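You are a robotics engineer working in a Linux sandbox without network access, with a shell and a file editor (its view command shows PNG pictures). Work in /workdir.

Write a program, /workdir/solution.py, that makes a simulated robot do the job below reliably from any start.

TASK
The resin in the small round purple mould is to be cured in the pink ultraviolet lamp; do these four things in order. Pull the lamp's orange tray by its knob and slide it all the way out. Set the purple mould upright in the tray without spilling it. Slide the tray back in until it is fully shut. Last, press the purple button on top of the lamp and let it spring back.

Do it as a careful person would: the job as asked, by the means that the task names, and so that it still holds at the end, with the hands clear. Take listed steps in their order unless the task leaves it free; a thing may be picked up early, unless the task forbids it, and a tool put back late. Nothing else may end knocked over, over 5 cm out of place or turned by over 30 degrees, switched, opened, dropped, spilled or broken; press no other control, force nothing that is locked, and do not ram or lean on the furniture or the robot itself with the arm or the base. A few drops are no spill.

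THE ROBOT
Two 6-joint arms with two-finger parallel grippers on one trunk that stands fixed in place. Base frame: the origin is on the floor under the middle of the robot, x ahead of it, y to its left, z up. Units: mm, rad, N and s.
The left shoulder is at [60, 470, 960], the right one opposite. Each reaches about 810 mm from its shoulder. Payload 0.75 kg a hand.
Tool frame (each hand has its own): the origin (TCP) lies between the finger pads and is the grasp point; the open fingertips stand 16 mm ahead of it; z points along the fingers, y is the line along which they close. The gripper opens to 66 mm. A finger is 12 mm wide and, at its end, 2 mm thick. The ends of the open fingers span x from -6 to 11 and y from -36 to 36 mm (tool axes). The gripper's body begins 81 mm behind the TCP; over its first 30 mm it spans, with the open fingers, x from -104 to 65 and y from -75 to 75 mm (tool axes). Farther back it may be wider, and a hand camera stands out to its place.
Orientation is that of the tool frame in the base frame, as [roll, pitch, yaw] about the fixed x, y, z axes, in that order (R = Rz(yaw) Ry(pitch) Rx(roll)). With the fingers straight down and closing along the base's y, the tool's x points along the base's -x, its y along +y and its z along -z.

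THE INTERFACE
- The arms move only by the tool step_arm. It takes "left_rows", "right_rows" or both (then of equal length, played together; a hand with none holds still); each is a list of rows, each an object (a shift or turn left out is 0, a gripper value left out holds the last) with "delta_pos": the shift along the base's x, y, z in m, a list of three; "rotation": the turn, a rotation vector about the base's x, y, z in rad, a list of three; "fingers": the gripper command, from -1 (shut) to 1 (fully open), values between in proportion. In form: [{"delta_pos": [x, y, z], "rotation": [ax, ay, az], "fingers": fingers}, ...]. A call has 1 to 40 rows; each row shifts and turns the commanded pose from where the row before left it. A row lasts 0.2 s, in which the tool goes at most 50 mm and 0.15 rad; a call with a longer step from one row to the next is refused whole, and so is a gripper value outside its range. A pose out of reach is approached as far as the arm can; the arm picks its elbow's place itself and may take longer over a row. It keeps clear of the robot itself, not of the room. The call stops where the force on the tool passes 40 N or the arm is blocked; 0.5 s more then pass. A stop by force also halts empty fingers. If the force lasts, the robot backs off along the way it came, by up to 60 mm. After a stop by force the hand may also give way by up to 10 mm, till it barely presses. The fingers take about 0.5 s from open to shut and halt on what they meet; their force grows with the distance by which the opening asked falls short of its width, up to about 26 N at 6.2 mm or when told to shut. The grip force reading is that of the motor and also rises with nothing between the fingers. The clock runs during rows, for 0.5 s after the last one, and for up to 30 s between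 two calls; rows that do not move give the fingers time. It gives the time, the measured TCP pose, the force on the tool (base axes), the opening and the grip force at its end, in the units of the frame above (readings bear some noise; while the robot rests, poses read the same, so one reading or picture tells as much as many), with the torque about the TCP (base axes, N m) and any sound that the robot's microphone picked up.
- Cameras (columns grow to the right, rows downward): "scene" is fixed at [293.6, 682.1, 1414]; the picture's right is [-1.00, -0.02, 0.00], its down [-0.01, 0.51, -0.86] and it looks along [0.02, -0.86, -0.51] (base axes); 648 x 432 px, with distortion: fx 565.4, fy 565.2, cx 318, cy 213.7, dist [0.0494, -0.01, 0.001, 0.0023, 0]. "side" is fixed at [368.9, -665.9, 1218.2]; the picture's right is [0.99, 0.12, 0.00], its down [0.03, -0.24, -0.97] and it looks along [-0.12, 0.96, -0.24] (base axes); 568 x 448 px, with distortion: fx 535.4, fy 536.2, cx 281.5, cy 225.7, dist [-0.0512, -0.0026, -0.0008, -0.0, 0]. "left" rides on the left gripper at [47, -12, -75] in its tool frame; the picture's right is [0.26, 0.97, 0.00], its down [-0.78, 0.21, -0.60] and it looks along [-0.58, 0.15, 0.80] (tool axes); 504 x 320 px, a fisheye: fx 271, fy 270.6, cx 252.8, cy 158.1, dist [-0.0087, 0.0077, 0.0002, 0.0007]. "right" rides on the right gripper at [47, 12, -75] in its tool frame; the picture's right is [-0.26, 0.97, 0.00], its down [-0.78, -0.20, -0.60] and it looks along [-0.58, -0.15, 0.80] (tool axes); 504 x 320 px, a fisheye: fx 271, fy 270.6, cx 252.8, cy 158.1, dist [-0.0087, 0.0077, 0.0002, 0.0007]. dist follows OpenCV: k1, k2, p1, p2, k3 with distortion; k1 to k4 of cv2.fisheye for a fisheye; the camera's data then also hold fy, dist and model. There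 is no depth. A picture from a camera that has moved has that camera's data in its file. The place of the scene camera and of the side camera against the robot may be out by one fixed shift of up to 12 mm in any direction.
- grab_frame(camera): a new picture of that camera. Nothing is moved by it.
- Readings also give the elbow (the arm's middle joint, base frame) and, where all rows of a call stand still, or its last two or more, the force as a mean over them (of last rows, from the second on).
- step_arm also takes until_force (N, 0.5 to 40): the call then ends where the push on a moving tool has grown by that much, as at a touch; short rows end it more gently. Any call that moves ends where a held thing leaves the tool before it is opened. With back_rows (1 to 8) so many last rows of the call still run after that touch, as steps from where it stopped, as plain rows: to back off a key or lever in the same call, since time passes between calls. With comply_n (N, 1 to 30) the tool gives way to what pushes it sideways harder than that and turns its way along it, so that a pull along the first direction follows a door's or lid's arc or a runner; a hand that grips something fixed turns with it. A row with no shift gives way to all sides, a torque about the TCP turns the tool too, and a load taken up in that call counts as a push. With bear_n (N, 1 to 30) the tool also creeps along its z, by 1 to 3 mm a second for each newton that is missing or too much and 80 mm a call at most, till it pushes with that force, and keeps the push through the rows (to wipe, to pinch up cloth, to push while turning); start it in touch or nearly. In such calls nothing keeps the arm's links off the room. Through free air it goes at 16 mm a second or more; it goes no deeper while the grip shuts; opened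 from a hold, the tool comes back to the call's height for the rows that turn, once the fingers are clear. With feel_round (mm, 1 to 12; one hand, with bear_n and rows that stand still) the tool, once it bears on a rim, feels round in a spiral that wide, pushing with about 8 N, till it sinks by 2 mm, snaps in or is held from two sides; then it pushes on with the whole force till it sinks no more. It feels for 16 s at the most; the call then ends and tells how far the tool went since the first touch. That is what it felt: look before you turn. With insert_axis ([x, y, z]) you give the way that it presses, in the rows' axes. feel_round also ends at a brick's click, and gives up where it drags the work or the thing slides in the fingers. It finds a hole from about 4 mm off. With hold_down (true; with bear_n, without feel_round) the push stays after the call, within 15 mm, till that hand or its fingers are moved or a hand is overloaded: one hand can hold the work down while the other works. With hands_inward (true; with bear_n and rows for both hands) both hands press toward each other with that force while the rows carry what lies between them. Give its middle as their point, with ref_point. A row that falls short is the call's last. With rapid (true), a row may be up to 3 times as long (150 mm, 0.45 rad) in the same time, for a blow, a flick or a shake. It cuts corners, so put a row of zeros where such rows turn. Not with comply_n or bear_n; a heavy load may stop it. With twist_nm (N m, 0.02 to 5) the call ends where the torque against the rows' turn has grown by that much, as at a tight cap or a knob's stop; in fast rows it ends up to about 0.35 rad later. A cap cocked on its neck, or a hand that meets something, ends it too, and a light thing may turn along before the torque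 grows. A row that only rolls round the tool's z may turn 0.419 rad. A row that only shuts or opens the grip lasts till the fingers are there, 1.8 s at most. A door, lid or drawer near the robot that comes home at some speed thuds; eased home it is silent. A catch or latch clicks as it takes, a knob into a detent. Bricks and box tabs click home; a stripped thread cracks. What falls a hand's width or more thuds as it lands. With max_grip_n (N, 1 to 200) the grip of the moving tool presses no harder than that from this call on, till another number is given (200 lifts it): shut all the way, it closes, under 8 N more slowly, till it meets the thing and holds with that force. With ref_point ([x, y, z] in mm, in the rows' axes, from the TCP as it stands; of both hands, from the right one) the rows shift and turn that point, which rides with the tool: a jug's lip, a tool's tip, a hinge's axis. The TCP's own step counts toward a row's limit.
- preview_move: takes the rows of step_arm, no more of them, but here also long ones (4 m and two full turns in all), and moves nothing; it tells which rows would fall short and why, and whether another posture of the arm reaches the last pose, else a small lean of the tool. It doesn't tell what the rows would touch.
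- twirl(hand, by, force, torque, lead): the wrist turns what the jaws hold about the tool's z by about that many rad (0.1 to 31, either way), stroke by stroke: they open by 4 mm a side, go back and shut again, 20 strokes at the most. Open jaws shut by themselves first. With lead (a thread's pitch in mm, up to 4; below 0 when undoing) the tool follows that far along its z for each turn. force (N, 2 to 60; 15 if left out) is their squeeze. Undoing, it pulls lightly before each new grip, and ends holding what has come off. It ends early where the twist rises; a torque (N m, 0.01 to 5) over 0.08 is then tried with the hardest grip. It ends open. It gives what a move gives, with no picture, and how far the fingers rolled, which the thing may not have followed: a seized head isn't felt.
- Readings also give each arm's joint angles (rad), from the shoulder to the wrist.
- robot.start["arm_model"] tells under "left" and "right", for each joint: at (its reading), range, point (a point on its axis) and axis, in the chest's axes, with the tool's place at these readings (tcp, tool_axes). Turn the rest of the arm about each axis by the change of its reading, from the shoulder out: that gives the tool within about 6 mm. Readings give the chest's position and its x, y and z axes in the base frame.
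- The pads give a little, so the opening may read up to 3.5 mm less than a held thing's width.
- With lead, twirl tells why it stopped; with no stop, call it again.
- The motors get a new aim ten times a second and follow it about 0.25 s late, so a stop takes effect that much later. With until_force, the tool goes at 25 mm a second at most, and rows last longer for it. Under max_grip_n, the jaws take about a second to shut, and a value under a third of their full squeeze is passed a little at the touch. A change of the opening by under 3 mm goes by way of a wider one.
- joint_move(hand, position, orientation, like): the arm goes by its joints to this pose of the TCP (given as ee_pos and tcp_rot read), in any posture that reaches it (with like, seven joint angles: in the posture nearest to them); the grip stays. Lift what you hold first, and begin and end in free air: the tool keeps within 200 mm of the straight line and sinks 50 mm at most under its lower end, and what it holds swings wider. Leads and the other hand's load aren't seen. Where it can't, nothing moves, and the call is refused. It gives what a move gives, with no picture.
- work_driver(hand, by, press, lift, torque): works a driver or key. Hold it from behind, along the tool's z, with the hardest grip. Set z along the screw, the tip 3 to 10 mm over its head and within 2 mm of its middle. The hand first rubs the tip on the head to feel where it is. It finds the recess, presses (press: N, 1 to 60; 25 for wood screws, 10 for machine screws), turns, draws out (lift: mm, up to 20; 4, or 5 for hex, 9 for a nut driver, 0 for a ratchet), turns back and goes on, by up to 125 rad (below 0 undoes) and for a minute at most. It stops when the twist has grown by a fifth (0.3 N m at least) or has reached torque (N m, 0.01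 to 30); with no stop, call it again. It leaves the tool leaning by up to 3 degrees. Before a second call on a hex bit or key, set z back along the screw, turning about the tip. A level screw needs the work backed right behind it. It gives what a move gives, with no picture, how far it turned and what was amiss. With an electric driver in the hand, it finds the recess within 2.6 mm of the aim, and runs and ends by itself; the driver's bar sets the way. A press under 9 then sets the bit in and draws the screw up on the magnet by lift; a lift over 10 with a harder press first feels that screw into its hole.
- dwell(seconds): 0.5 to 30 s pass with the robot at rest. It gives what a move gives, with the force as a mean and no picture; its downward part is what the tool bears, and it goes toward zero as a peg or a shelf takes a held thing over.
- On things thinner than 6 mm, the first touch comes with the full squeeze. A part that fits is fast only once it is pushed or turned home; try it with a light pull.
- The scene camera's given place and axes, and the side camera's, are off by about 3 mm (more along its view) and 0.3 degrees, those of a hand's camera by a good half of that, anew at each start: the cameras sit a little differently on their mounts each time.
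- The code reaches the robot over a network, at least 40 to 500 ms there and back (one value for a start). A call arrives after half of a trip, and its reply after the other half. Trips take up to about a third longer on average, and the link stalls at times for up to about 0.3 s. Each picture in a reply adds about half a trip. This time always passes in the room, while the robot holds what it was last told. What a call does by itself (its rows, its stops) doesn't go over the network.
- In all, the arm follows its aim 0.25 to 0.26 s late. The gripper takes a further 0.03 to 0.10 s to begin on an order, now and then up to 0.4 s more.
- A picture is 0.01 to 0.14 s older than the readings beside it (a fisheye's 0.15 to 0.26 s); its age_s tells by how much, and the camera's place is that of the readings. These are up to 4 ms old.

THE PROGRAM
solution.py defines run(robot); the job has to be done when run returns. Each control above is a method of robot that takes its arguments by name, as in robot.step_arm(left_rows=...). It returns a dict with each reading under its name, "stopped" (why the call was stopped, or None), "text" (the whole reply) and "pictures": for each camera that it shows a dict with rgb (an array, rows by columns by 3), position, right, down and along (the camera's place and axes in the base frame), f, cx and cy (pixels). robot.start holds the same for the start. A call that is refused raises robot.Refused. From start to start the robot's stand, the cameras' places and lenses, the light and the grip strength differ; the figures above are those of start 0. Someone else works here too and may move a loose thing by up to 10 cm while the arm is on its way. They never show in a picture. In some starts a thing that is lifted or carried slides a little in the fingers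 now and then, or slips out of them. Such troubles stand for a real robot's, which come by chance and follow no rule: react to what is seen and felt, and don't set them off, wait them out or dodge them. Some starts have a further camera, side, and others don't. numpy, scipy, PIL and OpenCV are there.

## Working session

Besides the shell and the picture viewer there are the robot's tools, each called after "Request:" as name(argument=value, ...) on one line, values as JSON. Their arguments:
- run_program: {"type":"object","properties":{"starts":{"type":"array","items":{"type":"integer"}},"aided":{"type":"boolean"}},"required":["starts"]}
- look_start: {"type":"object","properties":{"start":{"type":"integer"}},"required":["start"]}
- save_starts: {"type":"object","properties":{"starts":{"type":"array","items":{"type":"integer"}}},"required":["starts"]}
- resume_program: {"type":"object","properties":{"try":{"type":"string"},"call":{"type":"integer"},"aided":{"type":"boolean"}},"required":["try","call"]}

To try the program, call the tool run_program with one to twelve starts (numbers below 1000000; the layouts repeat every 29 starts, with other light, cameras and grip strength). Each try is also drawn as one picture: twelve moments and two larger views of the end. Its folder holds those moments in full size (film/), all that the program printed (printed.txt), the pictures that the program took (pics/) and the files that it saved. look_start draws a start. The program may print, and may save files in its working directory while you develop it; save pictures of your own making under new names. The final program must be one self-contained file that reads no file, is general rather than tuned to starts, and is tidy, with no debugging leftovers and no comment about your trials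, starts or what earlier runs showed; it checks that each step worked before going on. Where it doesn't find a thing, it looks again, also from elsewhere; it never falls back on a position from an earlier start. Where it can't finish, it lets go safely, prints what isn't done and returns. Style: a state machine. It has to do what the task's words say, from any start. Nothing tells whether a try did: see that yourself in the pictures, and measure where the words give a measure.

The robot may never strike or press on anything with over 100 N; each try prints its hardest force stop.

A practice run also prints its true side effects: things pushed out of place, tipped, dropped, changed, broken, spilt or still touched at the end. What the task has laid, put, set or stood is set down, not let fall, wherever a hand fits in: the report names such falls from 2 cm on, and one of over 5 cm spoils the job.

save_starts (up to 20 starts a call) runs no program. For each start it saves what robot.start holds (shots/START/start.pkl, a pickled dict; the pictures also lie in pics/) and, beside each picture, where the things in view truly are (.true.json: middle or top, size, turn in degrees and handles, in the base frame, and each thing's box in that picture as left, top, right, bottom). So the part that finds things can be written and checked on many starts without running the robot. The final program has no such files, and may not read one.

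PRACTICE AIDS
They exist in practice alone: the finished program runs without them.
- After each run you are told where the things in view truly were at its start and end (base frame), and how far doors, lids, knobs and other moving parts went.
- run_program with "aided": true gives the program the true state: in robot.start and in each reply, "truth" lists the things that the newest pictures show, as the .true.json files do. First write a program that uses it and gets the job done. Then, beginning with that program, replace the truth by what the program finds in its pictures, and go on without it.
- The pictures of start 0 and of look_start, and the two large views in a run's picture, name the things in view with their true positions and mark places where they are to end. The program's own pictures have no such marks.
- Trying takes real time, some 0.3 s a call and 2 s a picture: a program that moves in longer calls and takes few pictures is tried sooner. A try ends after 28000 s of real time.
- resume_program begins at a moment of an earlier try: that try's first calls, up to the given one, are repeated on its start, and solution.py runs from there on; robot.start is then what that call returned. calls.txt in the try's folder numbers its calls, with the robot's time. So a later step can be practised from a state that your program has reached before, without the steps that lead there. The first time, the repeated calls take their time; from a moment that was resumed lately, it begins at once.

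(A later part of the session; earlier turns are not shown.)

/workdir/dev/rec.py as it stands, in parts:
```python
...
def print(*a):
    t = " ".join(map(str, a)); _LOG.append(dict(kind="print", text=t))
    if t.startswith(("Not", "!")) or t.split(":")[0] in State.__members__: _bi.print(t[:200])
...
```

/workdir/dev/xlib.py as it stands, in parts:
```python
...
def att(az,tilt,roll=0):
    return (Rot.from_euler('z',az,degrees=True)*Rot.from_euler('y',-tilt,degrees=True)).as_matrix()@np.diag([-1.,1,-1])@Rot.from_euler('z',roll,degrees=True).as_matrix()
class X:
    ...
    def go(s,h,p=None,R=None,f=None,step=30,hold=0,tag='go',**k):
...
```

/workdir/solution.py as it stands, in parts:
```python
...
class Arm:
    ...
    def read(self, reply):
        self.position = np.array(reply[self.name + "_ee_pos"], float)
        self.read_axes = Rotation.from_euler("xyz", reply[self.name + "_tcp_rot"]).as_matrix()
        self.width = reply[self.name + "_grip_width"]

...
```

View /workdir/runs/005_start0/film.png

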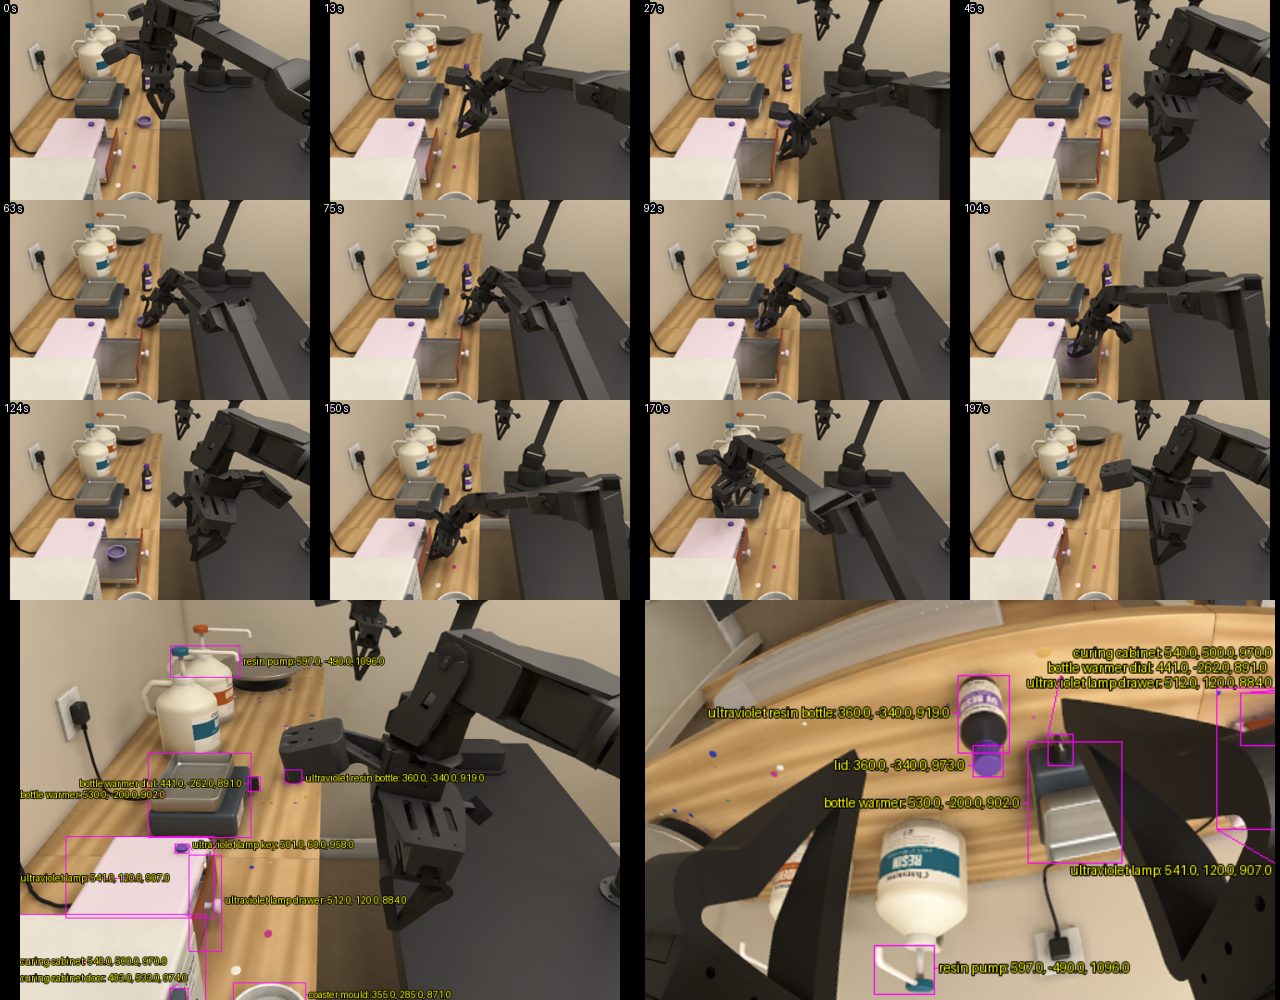

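```bash
cd /workdir; cat > dev/show.py <<'E'
import sys,pickle,glob,numpy as np
np.set_printoptions(precision=1,suppress=True,linewidth=220,sign=' ')
def load(n): return pickle.load(open(glob.glob(f'/workdir/runs/{int(n):03d}_*')[0]+'/log.pkl','rb'))
def f(v): return '('+','.join('%.1f'%x for x in np.ravel(v))+')'
if __name__=='__main__':
    L=load(sys.argv[1]); key=sys.argv[2] if len(sys.argv)>2 else ''; mode=sys.argv[3] if len(sys.argv)>3 else 'msp'
    for i,e in enumerate(L):
        k=e['kind']; w=e.get('where','')
        if k=='print':
            if 'p' in mode: print('   >>',e['text'][:230].replace('\n',' '))
            continue
        if k=='start' or not any(x in w for x in key.split(',')): continue
        if k=='step_arm' and 'm' in mode:
            h='left' if 'left_rows' in e['args'] else 'right'; rows=e['args'][h+'_rows']; r=e.get('reply')
            if not r: print(e['n'],w,'refused'); continue
            d=1000*sum(np.array(x.get('delta_pos',[0,0,0])) for x in rows)
            snd=[l for l in r['text'].split('\n') if not l.startswith(('left','right','chest','time'))]
            print(e['n'],w[-18:],h[0],'d',f(d),'p',f(r[h+'_ee_pos']),'F','%.0f,%.0f,%.0f'%tuple(r[h+'_contact_force']),'w',r[h+'_grip_width'],r['stopped'] or '',' '.join(snd)[:120])
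        elif k.startswith('fit') and 's' in mode and 'survey' not in w:
            r=e['result']
            if r is None: print('  ',i,w[-25:],k,None)
            elif k=='fit_lamp': t=r['thing']; print('  ',i,w[-25:],'lamp',f(t['origin']),'yaw %.1f out %.1f'%(t['yaw'],t['out']),'skew',f(r['skew']),''.join(p[0] for p in sorted(r['parts'])))
            else: print('  ',i,w[-25:],'mould',f(r['thing']),'skew',f(r['skew']))
E
python dev/show.py 5
```

```text
5 survey/park l d (-61.1,128.2,-7.4) p (230.2,328.9,1110.9) F 4,-8,9 w 66.0  
6 survey/park r d (-50.0,-253.6,-26.3) p (228.5,-329.7,1114.7) F 5,8,8 w 66.0  
7 en_tray/slide_tray l d (89.8,-205.7,-72.1) p (317.2,129.2,1036.5) F -4,12,-2 w 66.0  
8 en_tray/slide_tray l d (2.8,-6.0,2.3) p (319.8,121.6,1039.6) F -6,12,-6 w 66.0  
   21 _tray/slide_tray/see_lamp lamp (461.4,116.2,860.3) yaw -0.1 out 29.3 skew (2.3,-0.7,-0.0) bkp
10 en_tray/slide_tray l d (24.2,-5.2,-46.1) p (345.1,113.6,997.1) F -3,0,5 w 66.0  
   24 _tray/slide_tray/see_lamp lamp (462.4,116.7,860.0) yaw 0.0 out 30.6 skew (2.4,-0.7,0.0) bkp
12 en_tray/slide_tray l d (35.8,3.1,-57.2) p (380.5,117.9,939.2) F 0,-4,5 w 66.0  
   27 _tray/slide_tray/see_lamp lamp (463.5,117.1,859.4) yaw 0.1 out 32.2 skew (2.4,-0.3,0.1) bkp
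14 en_tray/slide_tray l d (8.6,-0.3,-12.3) p (388.2,119.4,926.4) F -4,3,4 w 66.0  
15 en_tray/slide_tray l d (9.6,-2.1,-11.7) p (396.5,118.0,912.4) F -6,7,3 w 66.0  
16 en_tray/slide_tray l d (9.9,-1.0,-10.0) p (405.3,117.5,901.7) F -9,10,3 w 66.0  
17 en_tray/slide_tray l d (0.0,0.0,0.0) p (407.4,116.4,901.3) F -4,10,0 w 19.4  
18 en_tray/slide_tray l d (-70.3,-0.1,0.0) p (342.5,116.3,898.3) F 7,-9,0 w 19.2  
19 en_tray/slide_tray l d (-15.4,-0.0,0.0) p (326.7,116.3,897.5) F 7,-10,-1 w 19.0  
20 en_tray/slide_tray l d (0.0,0.0,0.0) p (324.3,116.2,896.7) F 4,-9,-2 w 65.5  
21 lide_tray/back_off l d (-57.5,-0.6,81.8) p (268.1,115.2,973.4) F 2,1,-8 w 65.5  
   37 _tray/slide_tray/see_lamp lamp (463.3,118.0,859.2) yaw 0.5 out 111.4 skew (2.2,-1.0,0.4) bkp
   >> Done: pull the tray out
23 plan/use/park l d (-38.1,214.8,136.7) p (230.4,325.7,1119.7) F 1,-3,-9 w 65.5  
24 plan/use l d (0.0,0.0,0.0) p (227.8,328.9,1124.8) F -2,2,-6 w 65.5  
25 plan l d (60.6,-227.3,-140.6) p (288.5,104.5,981.5) F -4,13,-2 w 65.5  
   43 plan/see_lamp lamp (460.9,118.0,857.0) yaw 0.6 out 110.3 skew (2.4,-1.0,0.2) kp
   >> Carry(arm=<<run_path>.Arm object at 0x7f159498a120>, lean=30, first_heading=0, last_heading=0, goal=array([-44., -15.,  16.])) 13.487744722541276
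27 pick l d (3.1,-188.1,7.1) p (293.8,-85.9,985.8) F -6,29,-8 w 65.5  
   47 pick/see_mould mould (351.7,-82.8,855.6) skew (2.8,-0.5,0.2)
   48 pick/see_mould mould (380.8,-467.0,811.3) skew (1.8,-1.4,0.3)
29 pick l d (31.4,2.9,-71.3) p (321.9,-82.6,905.4) F 7,-20,3 w 65.5  
30 pick l d (3.3,-0.4,9.1) p (324.0,-81.5,904.3) F 6,-20,-0 w 65.5  
31 pick l d (1.2,-1.5,10.2) p (325.4,-83.4,910.3) F 5,-15,-4 w 65.5  
   53 pick/see_mould mould (349.5,-84.1,858.5) skew (1.7,-0.5,0.3)
33 pick l d (10.0,-0.4,-16.0) p (335.5,-84.9,911.5) F 1,-3,1 w 65.5  
34 pick l d (-0.1,1.1,-17.2) p (337.0,-83.9,900.2) F -9,28,-3 w 65.5  
35 pick l d (-1.6,0.1,-5.9) p (336.4,-83.6,895.2) F -4,15,1 w 65.5  
36 pick l d (9.1,-0.6,-16.8) p (343.0,-83.7,878.4) F -5,12,2 w 65.5  
37 pick l d (2.5,-0.5,-0.0) p (346.1,-85.3,877.2) F -10,30,-1 w 65.5  
38 pick l d (-0.6,1.1,1.2) p (346.2,-85.3,877.0) F 1,-7,3 w 65.5  
39 pick l d (-0.7,1.1,1.4) p (345.3,-84.0,874.9) F 8,-28,7 w 65.3  
40 pick l d (0.2,-0.2,3.5) p (344.4,-81.9,876.1) F -7,21,-3 w 65.5  
41 pick l d (1.1,-2.3,2.3) p (346.2,-85.2,884.2) F 0,-2,3 w 65.5  
42 pick l d (-0.7,1.0,-5.8) p (346.0,-84.5,880.2) F -3,6,1 w 65.5  
43 pick l d (-0.5,0.3,-1.8) p (345.6,-83.6,878.1) F 2,-10,4 w 65.5  
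44 pick l d (0.0,0.0,0.0) p (346.1,-83.4,878.1) F 1,-8,6 w 52.3  
   67 pick/see_held mould (349.8,-83.0,858.8) skew (2.0,-0.7,0.3)
   >> held [-7.   0.  18.7] [-6.5 -0.3 18.6] [-0.5  0.3  0.1] 52.3
46 carry/bring l d (0.1,0.1,12.0) p (345.8,-81.9,883.1) F -6,24,-3 w 52.3  
47 carry/bring l d (0.4,-1.4,7.0) p (345.0,-83.0,884.6) F -1,-1,-2 w 52.3  
48 carry/bring l d (1.2,-0.3,5.5) p (345.4,-83.3,882.7) F 10,-31,-0 w 52.3  
49 carry/bring l d (0.8,-0.0,7.4) p (347.6,-82.6,885.6) F 5,-11,-6 w 52.3  
50 carry/bring l d (-1.4,-0.7,4.5) p (346.6,-82.8,887.4) F 0,2,-8 w 52.3  
51 carry/bring l d (-0.4,-0.5,2.7) p (346.3,-84.6,893.5) F 10,-31,-1 w 52.3  
52 carry/bring l d (-0.1,1.3,-3.4) p (345.7,-83.2,890.8) F 11,-34,-1 w 52.3  
   77 carry/see_held mould (349.1,-83.0,871.5) skew (1.8,-0.7,0.2)
   >> held [-7.   0.  18.7] [-6.7 -0.3 18.4] [-0.6  0.3 -0.1] 52.3
54 carry/bring l d (17.4,8.7,-0.5) p (362.3,-74.8,890.1) F 10,-27,-2 w 52.3  
55 carry/bring l d (18.2,8.9,-0.4) p (380.5,-66.7,893.5) F 6,-16,-1 w 52.3  
56 carry/bring l d (17.4,9.5,-4.3) p (398.5,-57.6,890.3) F 11,-24,0 w 52.3  
57 carry/bring l d (16.8,9.1,-1.7) p (414.3,-46.8,883.2) F 14,-31,-1 w 52.3  
58 carry/bring l d (1.0,-1.7,5.4) p (414.5,-48.0,885.8) F -1,3,-8 w 52.3  
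59 carry/bring l d (0.8,-0.5,2.8) p (416.0,-49.0,890.7) F 0,-1,-6 w 52.3  
   86 carry/see_held mould (419.8,-48.8,871.4) skew (1.8,-1.0,0.2)
   >> held [-7.   0.  18.7] [-6.3 -0.3 18.6] [-0.6  0.  -0.1] 52.3
61 carry/bring l d (-0.4,14.8,8.6) p (415.6,-36.5,901.2) F 14,-29,-1 w 52.3  
62 carry/bring l d (-0.4,17.2,6.8) p (414.7,-20.5,908.4) F 13,-26,-1 w 52.3  
63 carry/bring l d (0.2,16.0,8.2) p (415.4,-4.3,918.3) F 9,-19,-2 w 52.3  
   92 carry/see_held mould (419.1,-3.9,898.8) skew (1.9,-0.9,0.2)
   >> held [-7.   0.  18.7] [-6.6 -0.5 18.7] [-0.6  0.1 -0.1] 52.3
65 carry/bring l d (-0.3,21.4,-0.3) p (416.2,16.5,920.0) F 11,-22,-0 w 52.3  
66 carry/bring l d (-1.5,21.9,-2.4) p (415.2,38.2,919.6) F 10,-20,-1 w 52.3  
67 carry/bring l d (-0.8,21.6,-2.3) p (414.0,59.7,919.0) F 11,-18,-2 w 52.3  
68 carry/bring l d (0.1,21.4,-2.0) p (414.2,81.6,918.5) F 11,-16,-1 w 52.3  
69 carry/bring l d (-0.4,20.9,-1.9) p (413.1,102.2,918.8) F 9,-16,-1 w 52.3  
   100 carry/see_held mould (416.7,102.4,899.5) skew (2.2,-0.6,0.2)
   >> held [-7.   0.  18.7] [-6.6 -0.2 18.5] [-0.2  0.4 -0. ] 52.3
71 t_down/lower/bring l d (0.7,0.3,-21.2) p (414.5,102.7,912.2) F 3,-5,4 w 52.3  
72 t_down/lower/bring l d (-0.7,-0.2,-14.6) p (414.3,103.7,900.1) F -0,2,4 w 52.3  
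73 t_down/lower/bring l d (-0.5,-1.2,-2.5) p (413.4,104.1,896.4) F -6,10,1 w 52.3  
74 t_down/lower/bring l d (0.4,-1.6,1.2) p (413.9,103.8,896.5) F -8,13,0 w 52.3  
75 t_down/lower/bring l d (-0.1,-1.3,1.1) p (413.8,103.1,896.6) F -7,12,1 w 52.3  
76 set_down/lower l d (0.0,0.0,-12.0) p (413.8,102.2,896.7) F -6,8,-2 w 52.3 stopped in row 5 (left hand): the force on the tool changed by as much as was asked; the commanded pose now lies on the row's line, as far along as the tool got stopped in row 5 (left hand): the force on the tool changed by as much as was asked; the commanded pose now lies on the 
   >> stopped in row 5 (left hand): the force on the tool changed by as much as was asked; the commanded pose now lies on the row's line, as far along as the tool got [-44.  -15.2  20. ]
77 set_down/release l d (0.0,0.0,0.0) p (413.3,101.6,897.4) F -6,9,-2 w 62.4  
78 set_down/release l d (-5.1,-0.1,19.3) p (408.0,102.5,902.3) F 0,2,-9 w 62.4  
79 set_down/release l d (0.2,-1.0,14.4) p (408.6,100.6,918.8) F 7,-9,-5 w 62.4  
80 set_down/release l d (-5.5,0.8,17.3) p (403.8,101.8,934.0) F 1,1,-9 w 62.4  
81 n/release/back_off l d (-29.6,-0.5,52.2) p (375.2,100.1,987.6) F 1,0,-9 w 62.4  
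82 set_down/release l d (0.0,0.0,0.0) p (375.1,99.8,989.6) F 0,2,-7 w 66.0  
   116 set_down/see_mould mould (416.7,103.4,876.1) skew (2.7,0.2,0.2)
   >> Done: set the mould in the tray
84 lide_tray/use/park l d (-145.1,230.2,120.5) p (232.1,326.2,1124.0) F 2,-5,-4 w 66.0  
85 lide_tray/use/park l d (0.0,0.0,0.0) p (229.0,329.2,1127.5) F -5,4,-11 w 66.0  
86 ut_tray/slide_tray l d (4.9,-213.6,-96.4) p (235.3,119.4,1029.2) F -2,12,-2 w 66.0  
   122 _tray/slide_tray/see_lamp lamp (464.8,118.4,860.1) yaw 0.4 out 111.8 skew (2.2,-1.2,0.5) bkp
88 ut_tray/slide_tray l d (29.6,-2.5,-36.0) p (262.8,113.0,998.3) F -1,-2,7 w 66.0  
89 ut_tray/slide_tray l d (2.1,3.9,-5.1) p (266.3,116.4,992.9) F -1,-2,7 w 66.0  
   126 _tray/slide_tray/see_lamp lamp (463.8,118.3,859.3) yaw 0.5 out 111.7 skew (2.2,-1.0,0.5) bkp
91 ut_tray/slide_tray l d (35.1,0.4,-53.7) p (300.5,116.8,939.4) F -2,-3,5 w 66.0  
   129 _tray/slide_tray/see_lamp lamp (462.8,118.6,858.7) yaw 0.7 out 110.9 skew (2.2,-0.6,0.4) bkp
93 ut_tray/slide_tray l d (8.8,0.1,-12.6) p (309.3,117.4,926.7) F 0,-2,6 w 66.0  
94 ut_tray/slide_tray l d (8.9,-0.4,-12.4) p (317.3,116.3,912.6) F -0,-3,5 w 66.0  
95 ut_tray/slide_tray l d (9.7,0.7,-10.9) p (327.1,117.2,901.9) F 0,-4,6 w 66.0  
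96 ut_tray/slide_tray l d (0.0,0.0,0.0) p (327.0,118.4,899.8) F -1,0,5 w 19.2  
97 ut_tray/slide_tray l d (103.4,1.2,0.0) p (427.8,117.9,900.6) F -9,7,3 w 19.2  
98 ut_tray/slide_tray l d (12.6,0.1,0.0) p (437.3,117.5,900.5) F -16,13,7 w 19.0  heard: thud
99 ut_tray/slide_tray l d (3.1,0.0,0.0) p (438.4,117.2,900.1) F -21,16,6 w 18.7  
100 ut_tray/slide_tray l d (2.0,0.0,0.0) p (440.1,116.6,899.2) F -21,17,6 w 18.5  
101 ut_tray/slide_tray l d (0.0,0.0,0.0) p (444.7,120.1,896.4) F -8,5,4 w 66.0  
102 lide_tray/back_off l d (-56.8,-0.9,82.3) p (393.7,118.4,965.2) F 5,-6,-5 w 66.0  
   141 _tray/slide_tray/see_lamp lamp (461.9,117.7,860.4) yaw 0.5 out -1.3 skew (2.4,-0.4,0.6) bkp
   >> Done: shut the tray
104 press/park l d (-163.7,211.6,144.9) p (230.7,328.2,1124.1) F 1,-2,-8 w 66.0  
105 press l d (225.0,-255.4,-22.9) p (455.0,74.4,1099.1) F -19,20,-14 w 66.0  
   146 press/see_lamp lamp (472.2,115.9,854.6) yaw 0.6 out 0.0 skew (2.4,-0.3,0.6) b
107 press l d (36.8,-12.5,-78.9) p (490.6,60.6,1025.5) F 3,-4,6 w 66.0  
   149 press/see_lamp lamp (467.8,116.1,859.2) yaw 0.6 out 0.0 skew (2.4,-0.1,0.5) b
109 press l d (0.0,0.0,0.0) p (490.9,61.4,1021.2) F -18,18,-10 w 0.0  
110 press l d (12.6,-5.0,-25.4) p (500.9,57.1,994.6) F -18,17,-7 w 0.0  
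111 press l d (2.6,-0.7,-10.8) p (504.6,54.9,978.3) F 16,-17,11 w 0.0  heard: click, click
112 press l d (-1.1,1.5,5.5) p (504.5,55.0,978.6) F 4,-5,-1 w 0.0  
113 press l d (-1.0,1.4,5.2) p (503.2,57.0,979.9) F -5,4,-6 w 0.0  heard: click, click
114 press l d (0.3,-0.6,3.9) p (503.2,57.1,987.7) F 10,-10,5 w 0.0  
115 press l d (0.3,-0.7,-3.9) p (504.0,55.6,985.9) F 9,-10,4 w 0.0  
116 press l d (-0.5,0.8,-2.1) p (503.9,55.9,980.7) F 18,-18,7 w 0.0  
117 press l d (-0.4,0.5,3.1) p (503.8,56.0,980.7) F 10,-11,1 w 0.0  
118 press l d (-0.3,0.4,3.1) p (502.5,57.6,981.7) F -2,3,-6 w 0.0  
119 press l d (0.0,0.0,-28.0) p (503.2,57.3,978.5) F 18,-17,8 w 0.0 stopped in row 5 (left hand): the force on the tool changed by as much as was asked; the commanded pose now lies on the row's line, as far along as the tool got heard: click stopped in row 5 (left hand): the force on the tool changed by as much as was asked; the commanded pose now
   >> time_s: 185.9 left_ee_pos: [503.2, 57.3, 978.5] left_tcp_rot: [-3.102, 0.352, 2.808] left_contact_force: [18.0, -16.8, 8.3] left_wrist_torque: [0.32, 0.4, 0.07] left_grip_width: 0.0 left_gripper_force: 19.5 left_joint angles: [0.7
121 press l d (0.0,0.0,40.0) p (503.3,58.6,1028.1) F -22,21,-11 w 0.0  
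122 press/back_off l d (-20.4,7.5,55.9) p (485.2,66.7,1084.3) F -18,20,-12 w 0.0  
123 press l d (0.0,0.0,0.0) p (484.9,66.4,1083.2) F -6,7,-3 w 65.8  
   167 press/see_lamp lamp (471.2,115.6,854.8) yaw 0.6 out 0.0 skew (2.4,-0.1,0.5) b
125 press/park l d (-254.9,263.6,26.9) p (231.2,327.5,1116.7) F 4,-5,3 w 65.8  
   >> Done: press the button
```

```bash
cd /workdir; cat > dev/lag.py <<'E'
import sys; sys.path.insert(0,'/workdir/dev')
from show import *; from kin import fk
from scipy.spatial.transform import Rotation as Rot
IDX=[0,1,3,4,5,6]
def ik(M,q,P,R):
    q=np.array(q,float)
    for _ in range(30):
        p,r,J=fk(M,q); e=np.r_[P-p,Rot.from_matrix(R@r.T).as_rotvec()]
        d=np.linalg.solve(J,e); q[IDX]+=d*min(1,0.1/np.abs(d).max())
        if np.abs(d).max()<1e-5: break
    return q
def series(n):
    L=load(n); S=L[0]['reply']; out={'left':[],'right':[]}
    cmd={h:(np.array(S[h+'_ee_pos'],float),Rot.from_euler('xyz',S[h+'_tcp_rot']).as_matrix()) for h in out}
    valid={h:True for h in out}
    for e in L:
        if e['kind']!='step_arm' or 'reply' not in e: continue
        h='left' if 'left_rows' in e['args'] else 'right'; r=e['reply']; P,R=cmd[h]
        for x in e['args'][h+'_rows']:
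            P=P+1000*np.array(x.get('delta_pos',[0,0,0])); R=Rot.from_rotvec(x.get('rotation',[0,0,0])).as_matrix()@R
        cmd[h]=(P,R)
        if r['stopped']: valid[h]=False
        M=S['arm_model'][h]; q=np.array(r[h+'_joint angles']); p,rr,J=fk(M,q)
        # express command relative to the reading so that model error cancels
        pr=np.array(r[h+'_ee_pos']); Rr=Rot.from_euler('xyz',r[h+'_tcp_rot']).as_matrix()
        qc=ik(M,q,p+P-pr,R@Rr.T@rr)
        tau=J.T@np.r_[np.array(r[h+'_contact_force'])/1000,r[h+'_wrist_torque']]
        out[h].append(dict(n=e['n'],where=e['where'],q=np.degrees(q[IDX]),qc=np.degrees(qc[IDX]),tau=tau,valid=valid[h]))
    return out
if __name__=='__main__':
    np.set_printoptions(precision=2,suppress=True,linewidth=220,sign=' ',floatmode='fixed')
    S=series(sys.argv[1])[sys.argv[2]]
    for a,b in zip(S,S[1:]):
        if b['valid'] and int(sys.argv[3])<=b['n']<=int(sys.argv[4]): print(b['n'],'dq',np.clip(b['q']-a['q'],-9,9),'e',b['qc']-b['q'],'tau',b['tau'],'elb %.0f'%b['q'][2])
E
python dev/lag.py 5 left 0 75
```

```text
7 dq [ 9.00  9.00 -9.00 -9.00 -9.00  9.00] e [-0.10  0.81 -1.29  0.10  0.09  0.26] tau [-1.79  0.34  3.93  0.55  2.97 -0.01] elb 98
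8 dq [ 0.00  1.03 -1.72  0.23  0.00  0.00] e [-0.31  0.85 -1.36  0.48  0.45 -0.18] tau [-0.63  1.14  4.55  0.91  2.40 -0.04] elb 96
10 dq [-3.67  4.30  2.18  0.29 -8.71  1.89] e [-0.28  0.55 -0.33  0.33 -0.01 -0.14] tau [ 0.78 -2.08 -1.18 -0.21  0.35 -0.03] elb 98
12 dq [-4.93  6.30  2.92 -2.69 -9.00  1.89] e [-0.11  0.83 -0.88  0.23  0.42 -0.40] tau [ 0.84 -2.23 -2.35 -0.24 -0.42  0.05] elb 101
14 dq [-0.97  1.66  0.11 -0.69 -1.49  0.00] e [-0.02  0.93 -1.00 -0.21  0.09  0.30] tau [ 0.06 -1.36  0.57  0.24  1.13  0.11] elb 101
15 dq [-0.69  2.12  0.00 -1.89 -2.29  1.78] e [-0.15  0.84 -1.38  0.12  0.21 -0.14] tau [-0.57 -0.84  2.18  0.40  1.90  0.06] elb 101
16 dq [-0.92  1.89 -0.52 -1.03 -1.49  0.74] e [-0.27  0.86 -1.63  0.36  0.18 -0.49] tau [-0.29 -0.20  3.67  0.77  2.46  0.07] elb 101
17 dq [-0.11  0.23 -0.17 -0.40 -0.40  0.17] e [-0.15  0.61 -1.43  0.76  0.54 -0.79] tau [-1.87  0.10  2.85  0.34  1.55  0.05] elb 101
18 dq [ 8.14 -4.70  8.19 -2.98  2.29  9.00] e [ 0.41 -0.26 -0.73  0.79  0.70 -0.21] tau [ 0.11 -0.91 -4.03 -0.84 -1.95  0.09] elb 109
19 dq [ 2.06 -0.80  1.38 -0.23  0.97  2.23] e [ 0.38 -0.39 -0.67  0.63  0.57 -0.09] tau [ 0.23 -0.71 -4.08 -0.90 -2.17  0.02] elb 110
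20 dq [ 0.29 -0.11  0.23  0.11  0.00  0.29] e [ 0.08 -0.34 -0.89  0.57  0.53 -0.37] tau [ 0.90  0.44 -2.69 -0.56 -1.72 -0.10] elb 111
21 dq [ 8.42 -9.00 -3.04  6.13  9.00 -4.30] e [ 0.09 -0.87 -1.19  0.60  0.70  0.00] tau [-0.63  3.03  2.39  0.40 -0.23 -0.07] elb 107
23 dq [-9.00 -9.00 -0.46  9.00  9.00 -9.00] e [-0.26 -0.46 -0.04  0.24  0.10 -0.09] tau [ 0.30  1.92  1.97  0.27 -0.72  0.04] elb 107
24 dq [ 0.06  0.69 -1.60 -0.29  2.69 -9.00] e [ 0.15 -0.75  1.27 -0.05 -2.16 -0.27] tau [-0.07  0.60  2.00  0.10  0.55 -0.03] elb 105
25 dq [ 9.00  9.00 -5.04 -9.00 -9.00  9.00] e [ 0.37 -0.08  0.77 -1.63 -2.21  1.62] tau [-1.57  0.84  4.57  0.58  3.08  0.04] elb 100
27 dq [ 6.30  9.00 -9.00  1.55  9.00 -6.70] e [ 0.30 -2.55  4.86 -0.62 -3.89  1.57] tau [-3.14  3.35  5.44 -0.11  5.69  0.07] elb 27
29 dq [-2.81  0.46  9.00  0.06 -9.00  3.61] e [-0.09 -2.26  2.57 -0.63 -3.05  1.23] tau [ 1.43 -2.66 -4.78 -0.56 -3.89 -0.03] elb 41
30 dq [-0.46  0.00  0.11  0.74 -0.29  0.11] e [-0.07 -2.72  1.70 -0.85 -2.65  0.92] tau [ 1.88 -0.78 -3.68 -0.15 -3.73  0.04] elb 41
31 dq [ 0.00 -0.06 -0.92  0.00  0.29 -0.29] e [ 0.03 -3.07  1.71 -1.17 -2.49  0.95] tau [ 1.03  1.56 -1.75  0.34 -3.14  0.04] elb 40
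33 dq [-1.03 -0.11  0.11  0.00 -1.78  0.00] e [ 0.03 -1.79  2.46 -1.39 -3.11  1.15] tau [ 0.28 -0.29 -0.50  0.10 -0.18  0.07] elb 41
34 dq [ 0.00  0.92  0.52 -0.63 -0.69  0.29] e [ 0.08 -1.08  2.01 -1.04 -2.63  0.98] tau [-2.47  3.36  6.47  0.55  5.51  0.05] elb 41
35 dq [ 0.00  0.40  0.00  0.23  0.00  0.00] e [ 0.13 -0.74  1.41 -0.78 -2.08  0.70] tau [-1.87  0.49  2.68 -0.26  2.86 -0.04] elb 41
36 dq [-0.57  1.66 -0.11  0.00 -1.43 -0.29] e [-0.06 -0.37  0.74 -0.82 -1.96  0.81] tau [-0.89 -0.01  2.17  0.03  2.81  0.03] elb 41
37 dq [-0.23  1.20 -2.01  0.00  0.80 -0.23] e [-0.05 -1.09  1.90 -0.84 -2.48  1.05] tau [-3.02  2.89  6.29  0.15  5.80  0.04] elb 39
38 dq [ 0.00  0.00 -0.11  0.00  0.00  0.00] e [-0.04 -1.88  3.19 -0.90 -3.11  1.19] tau [ 1.15 -2.49 -2.37 -0.18 -1.33  0.01] elb 39
39 dq [ 0.00 -0.97  2.64 -0.34 -1.66  0.11] e [-0.09 -1.69  2.08 -0.63 -2.18  1.30] tau [ 3.14 -6.19 -7.88 -0.68 -5.35 -0.01] elb 41
40 dq [-0.11 -0.11 -0.34  0.52  0.86  0.11] e [-0.05 -1.50  1.41 -0.82 -2.25  1.33] tau [-1.82  3.31  5.28  0.32  4.11 -0.03] elb 41
41 dq [ 0.00  0.00 -1.49  0.00  0.40  0.00] e [ 0.02 -1.30  2.14 -1.05 -2.68  1.33] tau [ 0.32 -1.78 -1.17 -0.32 -0.14 -0.02] elb 40
42 dq [ 0.00  0.11  0.69  0.00 -0.46  0.17] e [ 0.11 -1.03  1.96 -1.20 -2.41  1.07] tau [-0.18 -0.32  0.77  0.16  0.99  0.02] elb 40
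43 dq [ 0.00  0.00  0.34  0.00  0.00 -0.17] e [ 0.19 -0.94  1.79 -1.38 -2.36  1.03] tau [ 1.22 -2.85 -2.99 -0.18 -1.65  0.06] elb 41
44 dq [ 0.11  0.17 -0.34 -0.52  0.29  0.00] e [ 0.11 -1.05  1.87 -0.93 -2.47  1.05] tau [ 1.41 -3.92 -3.25 -0.17 -1.38  0.03] elb 40
46 dq [ 0.00  0.00 -0.97  0.23  1.38 -0.80] e [ 0.02 -1.67  1.72 -0.53 -2.56  0.83] tau [-3.26  3.53  5.69  0.04  4.66 -0.01] elb 39
47 dq [ 0.00  0.00 -0.29  0.40  0.11  0.00] e [-0.06 -2.16  1.71 -0.55 -2.64  0.69] tau [ 0.61  1.56  0.82  0.20  0.11 -0.07] elb 39
48 dq [-0.17  0.00  0.17  0.52 -0.52 -0.52] e [ 0.03 -2.60  1.35 -1.06 -2.18  1.04] tau [ 3.37 -1.91 -5.92 -0.05 -5.91 -0.05] elb 39
49 dq [ 0.00 -0.11 -0.17 -0.74  0.40  0.40] e [ 0.15 -3.22  1.73 -1.01 -2.41  1.06] tau [ 0.37  2.36 -0.66  0.33 -2.34  0.02] elb 39
50 dq [ 0.00  0.00 -0.34  0.11  0.29  0.00] e [ 0.20 -3.69  2.18 -1.04 -2.83  1.08] tau [-0.46  4.90  2.76  0.49  0.16 -0.02] elb 39
51 dq [ 0.06 -0.57 -0.06  0.00 -0.06 -0.11] e [ 0.16 -3.70  2.82 -1.07 -3.16  1.26] tau [ 2.76 -0.95 -5.38  0.08 -5.87  0.05] elb 39
52 dq [ 0.00 -0.63  1.89 -0.11 -1.20  0.34] e [ 0.14 -3.11  1.76 -1.04 -2.37  1.13] tau [ 3.38 -1.55 -6.29  0.12 -6.45  0.01] elb 41
54 dq [-1.78 -0.86  1.89  0.00 -1.83 -1.03] e [-0.02 -2.85  1.12 -0.64 -1.93  0.67] tau [ 2.43 -0.74 -4.97 -0.18 -5.14  0.02] elb 42
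55 dq [-2.01 -0.23 -0.52  0.63 -0.17 -2.18] e [-0.07 -2.88  1.88 -0.59 -2.53  0.90] tau [ 1.59  0.05 -2.66 -0.04 -2.97 -0.02] elb 42
56 dq [-2.01  0.00  0.80  0.40 -1.43 -1.49] e [-0.03 -3.02  2.35 -0.63 -2.77  0.92] tau [ 1.91 -1.55 -5.05 -0.37 -4.69 -0.00] elb 43
57 dq [-2.01 -0.06  1.32  0.46 -1.38 -1.43] e [ 0.01 -3.06  1.55 -0.76 -2.46  0.53] tau [ 3.34 -1.40 -6.35 -0.15 -6.16  0.00] elb 44
58 dq [ 0.00 -0.11 -0.29  0.00  0.00 -0.52] e [ 0.05 -2.94  0.88 -0.98 -2.07  0.64] tau [-0.28  4.69  2.96  0.75  0.54  0.07] elb 44
59 dq [ 0.00  0.00 -0.74 -0.06  0.40 -0.17] e [ 0.14 -2.86  1.14 -1.21 -2.13  1.09] tau [ 0.29  3.32  1.56  0.66 -0.27  0.08] elb 43
61 dq [-0.46 -4.13  5.73 -0.23 -1.78  0.29] e [ 0.02 -3.07  1.75 -1.23 -2.36  1.37] tau [ 3.30 -0.66 -5.99  0.13 -5.75  0.03] elb 49
62 dq [-0.74 -4.01  6.02 -0.17 -1.60  0.52] e [-0.08 -3.32  2.21 -1.34 -2.85  1.37] tau [ 2.79 -0.48 -5.77 -0.01 -5.19  0.01] elb 55
63 dq [-0.80 -4.35  6.19 -0.40 -2.52  0.40] e [-0.07 -2.91  1.58 -1.15 -2.43  1.08] tau [ 2.16  0.47 -3.95  0.08 -3.71  0.04] elb 61
65 dq [-1.20 -4.24  7.22 -0.29 -3.21  0.17] e [ 0.02 -2.93  1.86 -1.39 -2.54  1.42] tau [ 2.56 -0.30 -5.55 -0.13 -4.31  0.05] elb 68
66 dq [-1.15 -3.95  7.05 -0.63 -3.27  0.63] e [ 0.03 -2.78  1.78 -1.42 -2.45  1.48] tau [ 2.29 -0.01 -5.15 -0.14 -3.81  0.05] elb 75
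67 dq [-1.20 -3.44  5.90 -0.40 -2.52  0.17] e [-0.01 -2.60  1.69 -1.53 -2.51  1.40] tau [ 1.76  0.45 -4.84 -0.18 -3.49  0.11] elb 81
68 dq [-1.55 -3.27  5.73 -0.40 -2.81 -0.06] e [ 0.05 -2.38  1.50 -1.69 -2.40  1.29] tau [ 1.33  0.28 -4.73 -0.24 -3.15  0.14] elb 87
69 dq [-1.20 -3.15  5.10 -0.97 -2.18 -0.23] e [-0.17 -2.17  1.40 -1.35 -2.55  1.17] tau [ 2.09  0.10 -4.82 -0.06 -3.12  0.14] elb 92
71 dq [-0.40  0.00  1.60 -0.74 -2.92  1.20] e [-0.03 -0.40  1.30 -1.78 -2.57  1.96] tau [ 0.60 -1.85 -2.74 -0.23 -0.86  0.07] elb 94
72 dq [ 0.00  1.32  0.29 -0.46 -0.40  1.32] e [ 0.07  0.11  0.82 -1.44 -2.16  1.27] tau [-0.50 -1.89 -0.86 -0.21  0.14  0.05] elb 94
73 dq [ 0.00  0.40  0.00  0.29  0.11 -0.52] e [ 0.16  0.30  0.20 -1.19 -1.65  0.90] tau [-1.07  0.12  3.20  0.20  1.88 -0.03] elb 94
74 dq [ 0.11  0.23 -0.52  0.00  0.52 -0.52] e [ 0.24  0.24  0.09 -1.15 -1.73  1.22] tau [-1.40  0.55  4.46  0.44  2.49  0.01] elb 93
75 dq [ 0.00  0.00  0.00  0.11  0.00  0.00] e [ 0.26  0.10  0.15 -1.18 -1.92  1.45] tau [-1.69  0.20  3.98  0.09  2.57 -0.10] elb 93
```

```bash
cd /workdir; cat > dev/e3.py <<'E'
def fk(M,q):
    R=np.eye(3); t=np.zeros(3)
    for j in range(7):
        a=np.array(M['axis'][j]);p=np.array(M['point'][j])
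        if not a.any(): continue
        Q=Rot.from_rotvec(a/np.linalg.norm(a)*(q[j]-M['at'][j])).as_matrix()
        t=R@(p-Q@p)+t; R=R@Q
    return R@M['tcp']+t,R@np.array(M['tool_axes']).T
def run(robot):
    x=X(robot); x.rec=lambda tag,r,h=None:(setattr(x,'last',r),r)[1]
    out=[]
    def jmove(h,dq,n=1,still=1):
        M=robot.start['arm_model'][h]; rows=[]
        for s in np.diff(1-np.cos(np.linspace(0,np.pi,n+1)))/2:
            a,A=fk(M,qc[h]); qc[h]=qc[h]+s*np.radians(dq)*[1,1,0,1,1,1,1]; b,B=fk(M,qc[h])
            rows.append(dict(delta_pos=list((b-a)/1000),rotation=list(Rot.from_matrix(B@A.T).as_rotvec())))
        r=robot.step_arm(**{h+'_rows':rows+[dict(delta_pos=[0,0,0])]*still}); x.last=r
        out.append((h,n,np.degrees(qc[h]),np.degrees(r[h+'_joint angles']),r[h+'_contact_force'],r[h+'_wrist_torque'],r['stopped']))
    x.go('right',[260,-300,1100],att(0,25)); x.go('left',[330,20,1040],att(0,30))
    qc={h:np.array(x.last[h+'_joint angles']) for h in('left','right')}
    for h in('left',):
        for d,k in((.3,14),(-.3,28),(.3,22)):
            for i in range(k): jmove(h,np.full(7,d))
        for d,n in((-4,1),(4,1),(-4,4),(4,4),(-4,12),(4,12),(-2,1),(2,1),(-2,4),(2,4),(-1,1),(-1,1),(-1,1),(-1,1),(1,1),(1,1),(1,1),(1,1)): jmove(h,np.full(7,d),n)
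    pickle.dump(out,open('log.pkl','wb'))
E
cat dev/xlib.py dev/e3.py > solution.py
```

```text
(no output)
```

Request:
run_program(starts=[0,41])

```text
start 0: the program crashed; ended at 76 s after 67 calls; force stops 0; side effects: none; picture: runs/006_start0/film.png
truly, at the start (base frame, mm): ultraviolet lamp drawer middle [481.0, 120.0, 884.0], slid to 30.0 (shut 0.0, open 110.0); charm mould middle [355.0, -80.0, 869.0], turned -90.0 degrees; ultraviolet lamp tray top [490.0, 120.0, 876.0], turned -90.0 degrees; ultraviolet lamp key middle [500.0, 60.0, 958.0], slid to -0.0 (shut 0.0, open 3.0); curing cabinet dial middle [401.0, 370.0, 940.0], turned to 0.0 degrees (shut 0.0, open 90.0); coaster mould middle [355.0, 285.0, 871.0], turned -90.0 degrees; lid middle [360.0, -340.0, 973.0], turned -90.0 degrees; ultraviolet lamp middle [540.0, 120.0, 907.0], turned -90.0 degrees; bottle warmer dial middle [441.0, -262.0, 891.0], turned to 0.0 degrees (shut 0.0, open 90.0); ultraviolet resin bottle middle [360.0, -340.0, 919.0], turned -90.0 degrees; bottle warmer middle [530.0, -200.0, 902.0], turned -90.0 degrees; curing cabinet door middle [403.0, 533.0, 974.0], turned to 0.0 degrees (shut 0.0, open 105.0); curing cabinet middle [540.0, 500.0, 970.0], turned -90.0 degrees
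truly, at the end (base frame, mm): ultraviolet lamp drawer middle [481.0, 120.0, 884.0], slid to 30.0 (shut 0.0, open 110.0); charm mould middle [355.0, -80.0, 869.0], turned -90.0 degrees; ultraviolet lamp tray top [490.0, 120.0, 876.0], turned -90.0 degrees; ultraviolet lamp key middle [500.0, 60.0, 958.0], slid to -0.0 (shut 0.0, open 3.0); lid middle [360.0, -340.0, 973.0], turned -90.0 degrees; ultraviolet resin bottle middle [360.0, -340.0, 919.0], turned -90.0 degrees; ultraviolet lamp middle [540.0, 120.0, 907.0], turned -90.0 degrees; bottle warmer dial middle [441.0, -262.0, 891.0], turned to 0.0 degrees (shut 0.0, open 90.0); coaster mould middle [355.0, 285.0, 871.0], turned -90.0 degrees; bottle warmer middle [530.0, -200.0, 902.0], turned -90.0 degrees; curing cabinet dial middle [401.0, 370.0, 940.0], turned to 0.0 degrees (shut 0.0, open 90.0); resin pump middle [597.0, -490.0, 1096.0], slid to -0.0 (shut 0.0, open 30.0); ultraviolet lamp cord middle [728.0, 50.0, 895.0]; resin pump jug middle [639.0, -490.0, 953.0], turned -90.0 degrees
truly, parts that move: ultraviolet lamp drawer slides from 0 (shut) to 110 (open) mm: 30 at the start, 30 to 30 on the way, 30 at the end; ultraviolet lamp key slides from 0 (shut) to 3 (open) mm: -0 at the start, -0 to -0 on the way, -0 at the end; curing cabinet dial turns from 0 (shut) to 90 (open) degrees: 0 at the start, 0 to 0 on the way, 0 at the end; bottle warmer dial turns from 0 (shut) to 90 (open) degrees: 0 at the start, 0 to 0 on the way, 0 at the end; curing cabinet door turns from 0 (shut) to 105 (open) degrees: 0 at the start, 0 to 0 on the way, 0 at the end; resin pump slides from 0 (shut) to 30 (open) mm: -0 at the start, -0 to -0 on the way, -0 at the end
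Traceback (most recent call last):
  File "solution.py", line 56, in run
    for d,n in((-4,1),(4,1),(-4,4),(4,4),(-4,12),(4,12),(-2,1),(2,1),(-2,4),(2,4),(-1,1),(-1,1),(-1,1),(-1,1),(1,1),(1,1),(1,1),(1,1)): jmove(h,np.full(7,d),n)
                                                                                                                                        ~~~~~^^^^^^^^^^^^^^^^^^
  File "solution.py", line 49, in jmove
    r=robot.step_arm(**{h+'_rows':rows+[dict(delta_pos=[0,0,0])]*still}); x.last=r
Refused: row 1 steps farther than a row can; nothing moved

start 41: the program crashed; ended at 69 s after 67 calls; force stops 0; side effects: none; picture: runs/006_start41/film.png
truly, at the start (base frame, mm): ultraviolet lamp drawer middle [481.0, 120.0, 884.0], slid to 30.0 (shut 0.0, open 110.0); charm mould middle [355.0, -80.0, 869.0], turned -90.0 degrees; ultraviolet lamp tray top [490.0, 120.0, 876.0], turned -90.0 degrees; ultraviolet lamp key middle [500.0, 60.0, 958.0], slid to -0.0 (shut 0.0, open 3.0); curing cabinet dial middle [401.0, 370.0, 940.0], turned to 0.0 degrees (shut 0.0, open 90.0); coaster mould middle [355.0, 285.0, 871.0], turned -90.0 degrees; lid middle [360.0, -340.0, 973.0], turned -90.0 degrees; ultraviolet lamp middle [540.0, 120.0, 907.0], turned -90.0 degrees; bottle warmer dial middle [441.0, -262.0, 891.0], turned to 0.0 degrees (shut 0.0, open 90.0); ultraviolet resin bottle middle [360.0, -340.0, 919.0], turned -90.0 degrees; bottle warmer middle [530.0, -200.0, 902.0], turned -90.0 degrees; curing cabinet door middle [403.0, 533.0, 974.0], turned to 0.0 degrees (shut 0.0, open 105.0); curing cabinet middle [540.0, 500.0, 970.0], turned -90.0 degrees
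truly, at the end (base frame, mm): ultraviolet lamp drawer middle [481.0, 120.0, 884.0], slid to 30.0 (shut 0.0, open 110.0); charm mould middle [355.0, -80.0, 869.0], turned -90.0 degrees; ultraviolet lamp tray top [490.0, 120.0, 876.0], turned -90.0 degrees; ultraviolet lamp key middle [500.0, 60.0, 958.0], slid to -0.0 (shut 0.0, open 3.0); lid middle [360.0, -340.0, 973.0], turned -90.0 degrees; ultraviolet resin bottle middle [360.0, -340.0, 919.0], turned -90.0 degrees; ultraviolet lamp middle [540.0, 120.0, 907.0], turned -90.0 degrees; bottle warmer dial middle [441.0, -262.0, 891.0], turned to 0.0 degrees (shut 0.0, open 90.0); coaster mould middle [355.0, 285.0, 871.0], turned -90.0 degrees; bottle warmer middle [530.0, -200.0, 902.0], turned -90.0 degrees; curing cabinet dial middle [401.0, 370.0, 940.0], turned to 0.0 degrees (shut 0.0, open 90.0); resin pump middle [597.0, -490.0, 1096.0], slid to -0.0 (shut 0.0, open 30.0); ultraviolet lamp cord middle [728.0, 50.0, 895.0]; resin pump jug middle [639.0, -490.0, 953.0], turned -90.0 degrees
truly, parts that move: ultraviolet lamp drawer slides from 0 (shut) to 110 (open) mm: 30 at the start, 30 to 30 on the way, 30 at the end; ultraviolet lamp key slides from 0 (shut) to 3 (open) mm: -0 at the start, -0 to -0 on the way, -0 at the end; curing cabinet dial turns from 0 (shut) to 90 (open) degrees: 0 at the start, 0 to 0 on the way, 0 at the end; bottle warmer dial turns from 0 (shut) to 90 (open) degrees: 0 at the start, 0 to 0 on the way, 0 at the end; curing cabinet door turns from 0 (shut) to 105 (open) degrees: 0 at the start, 0 to 0 on the way, 0 at the end; resin pump slides from 0 (shut) to 30 (open) mm: -0 at the start, -0 to -0 on the way, -0 at the end
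Traceback (most recent call last):
  File "solution.py", line 56, in run
    for d,n in((-4,1),(4,1),(-4,4),(4,4),(-4,12),(4,12),(-2,1),(2,1),(-2,4),(2,4),(-1,1),(-1,1),(-1,1),(-1,1),(1,1),(1,1),(1,1),(1,1)): jmove(h,np.full(7,d),n)
                                                                                                                                        ~~~~~^^^^^^^^^^^^^^^^^^
  File "solution.py", line 49, in jmove
    r=robot.step_arm(**{h+'_rows':rows+[dict(delta_pos=[0,0,0])]*still}); x.last=r
Refused: row 1 steps farther than a row can; nothing moved
```

```bash
cd /workdir; sed -i 's/((-4,1),(4,1),(-4,4)/((-4,2),(4,2),(-4,4)/' dev/e3.py
python - <<'E'
s=open('/workdir/dev/e3.py').read()
s=s.replace("    pickle.dump(out","""        rng=np.random.default_rng(0); q0=qc[h].copy()
        for i in range(60):
            t=rng.uniform(-3,3,7)*[.5,1,0,1,1,1,1]; jmove(h,t-np.degrees(qc[h]-q0),3)
    pickle.dump(out""")
open('/workdir/dev/e3.py','w').write(s)
E
cat dev/xlib.py dev/e3.py > solution.py
```

```text
(no output)
```

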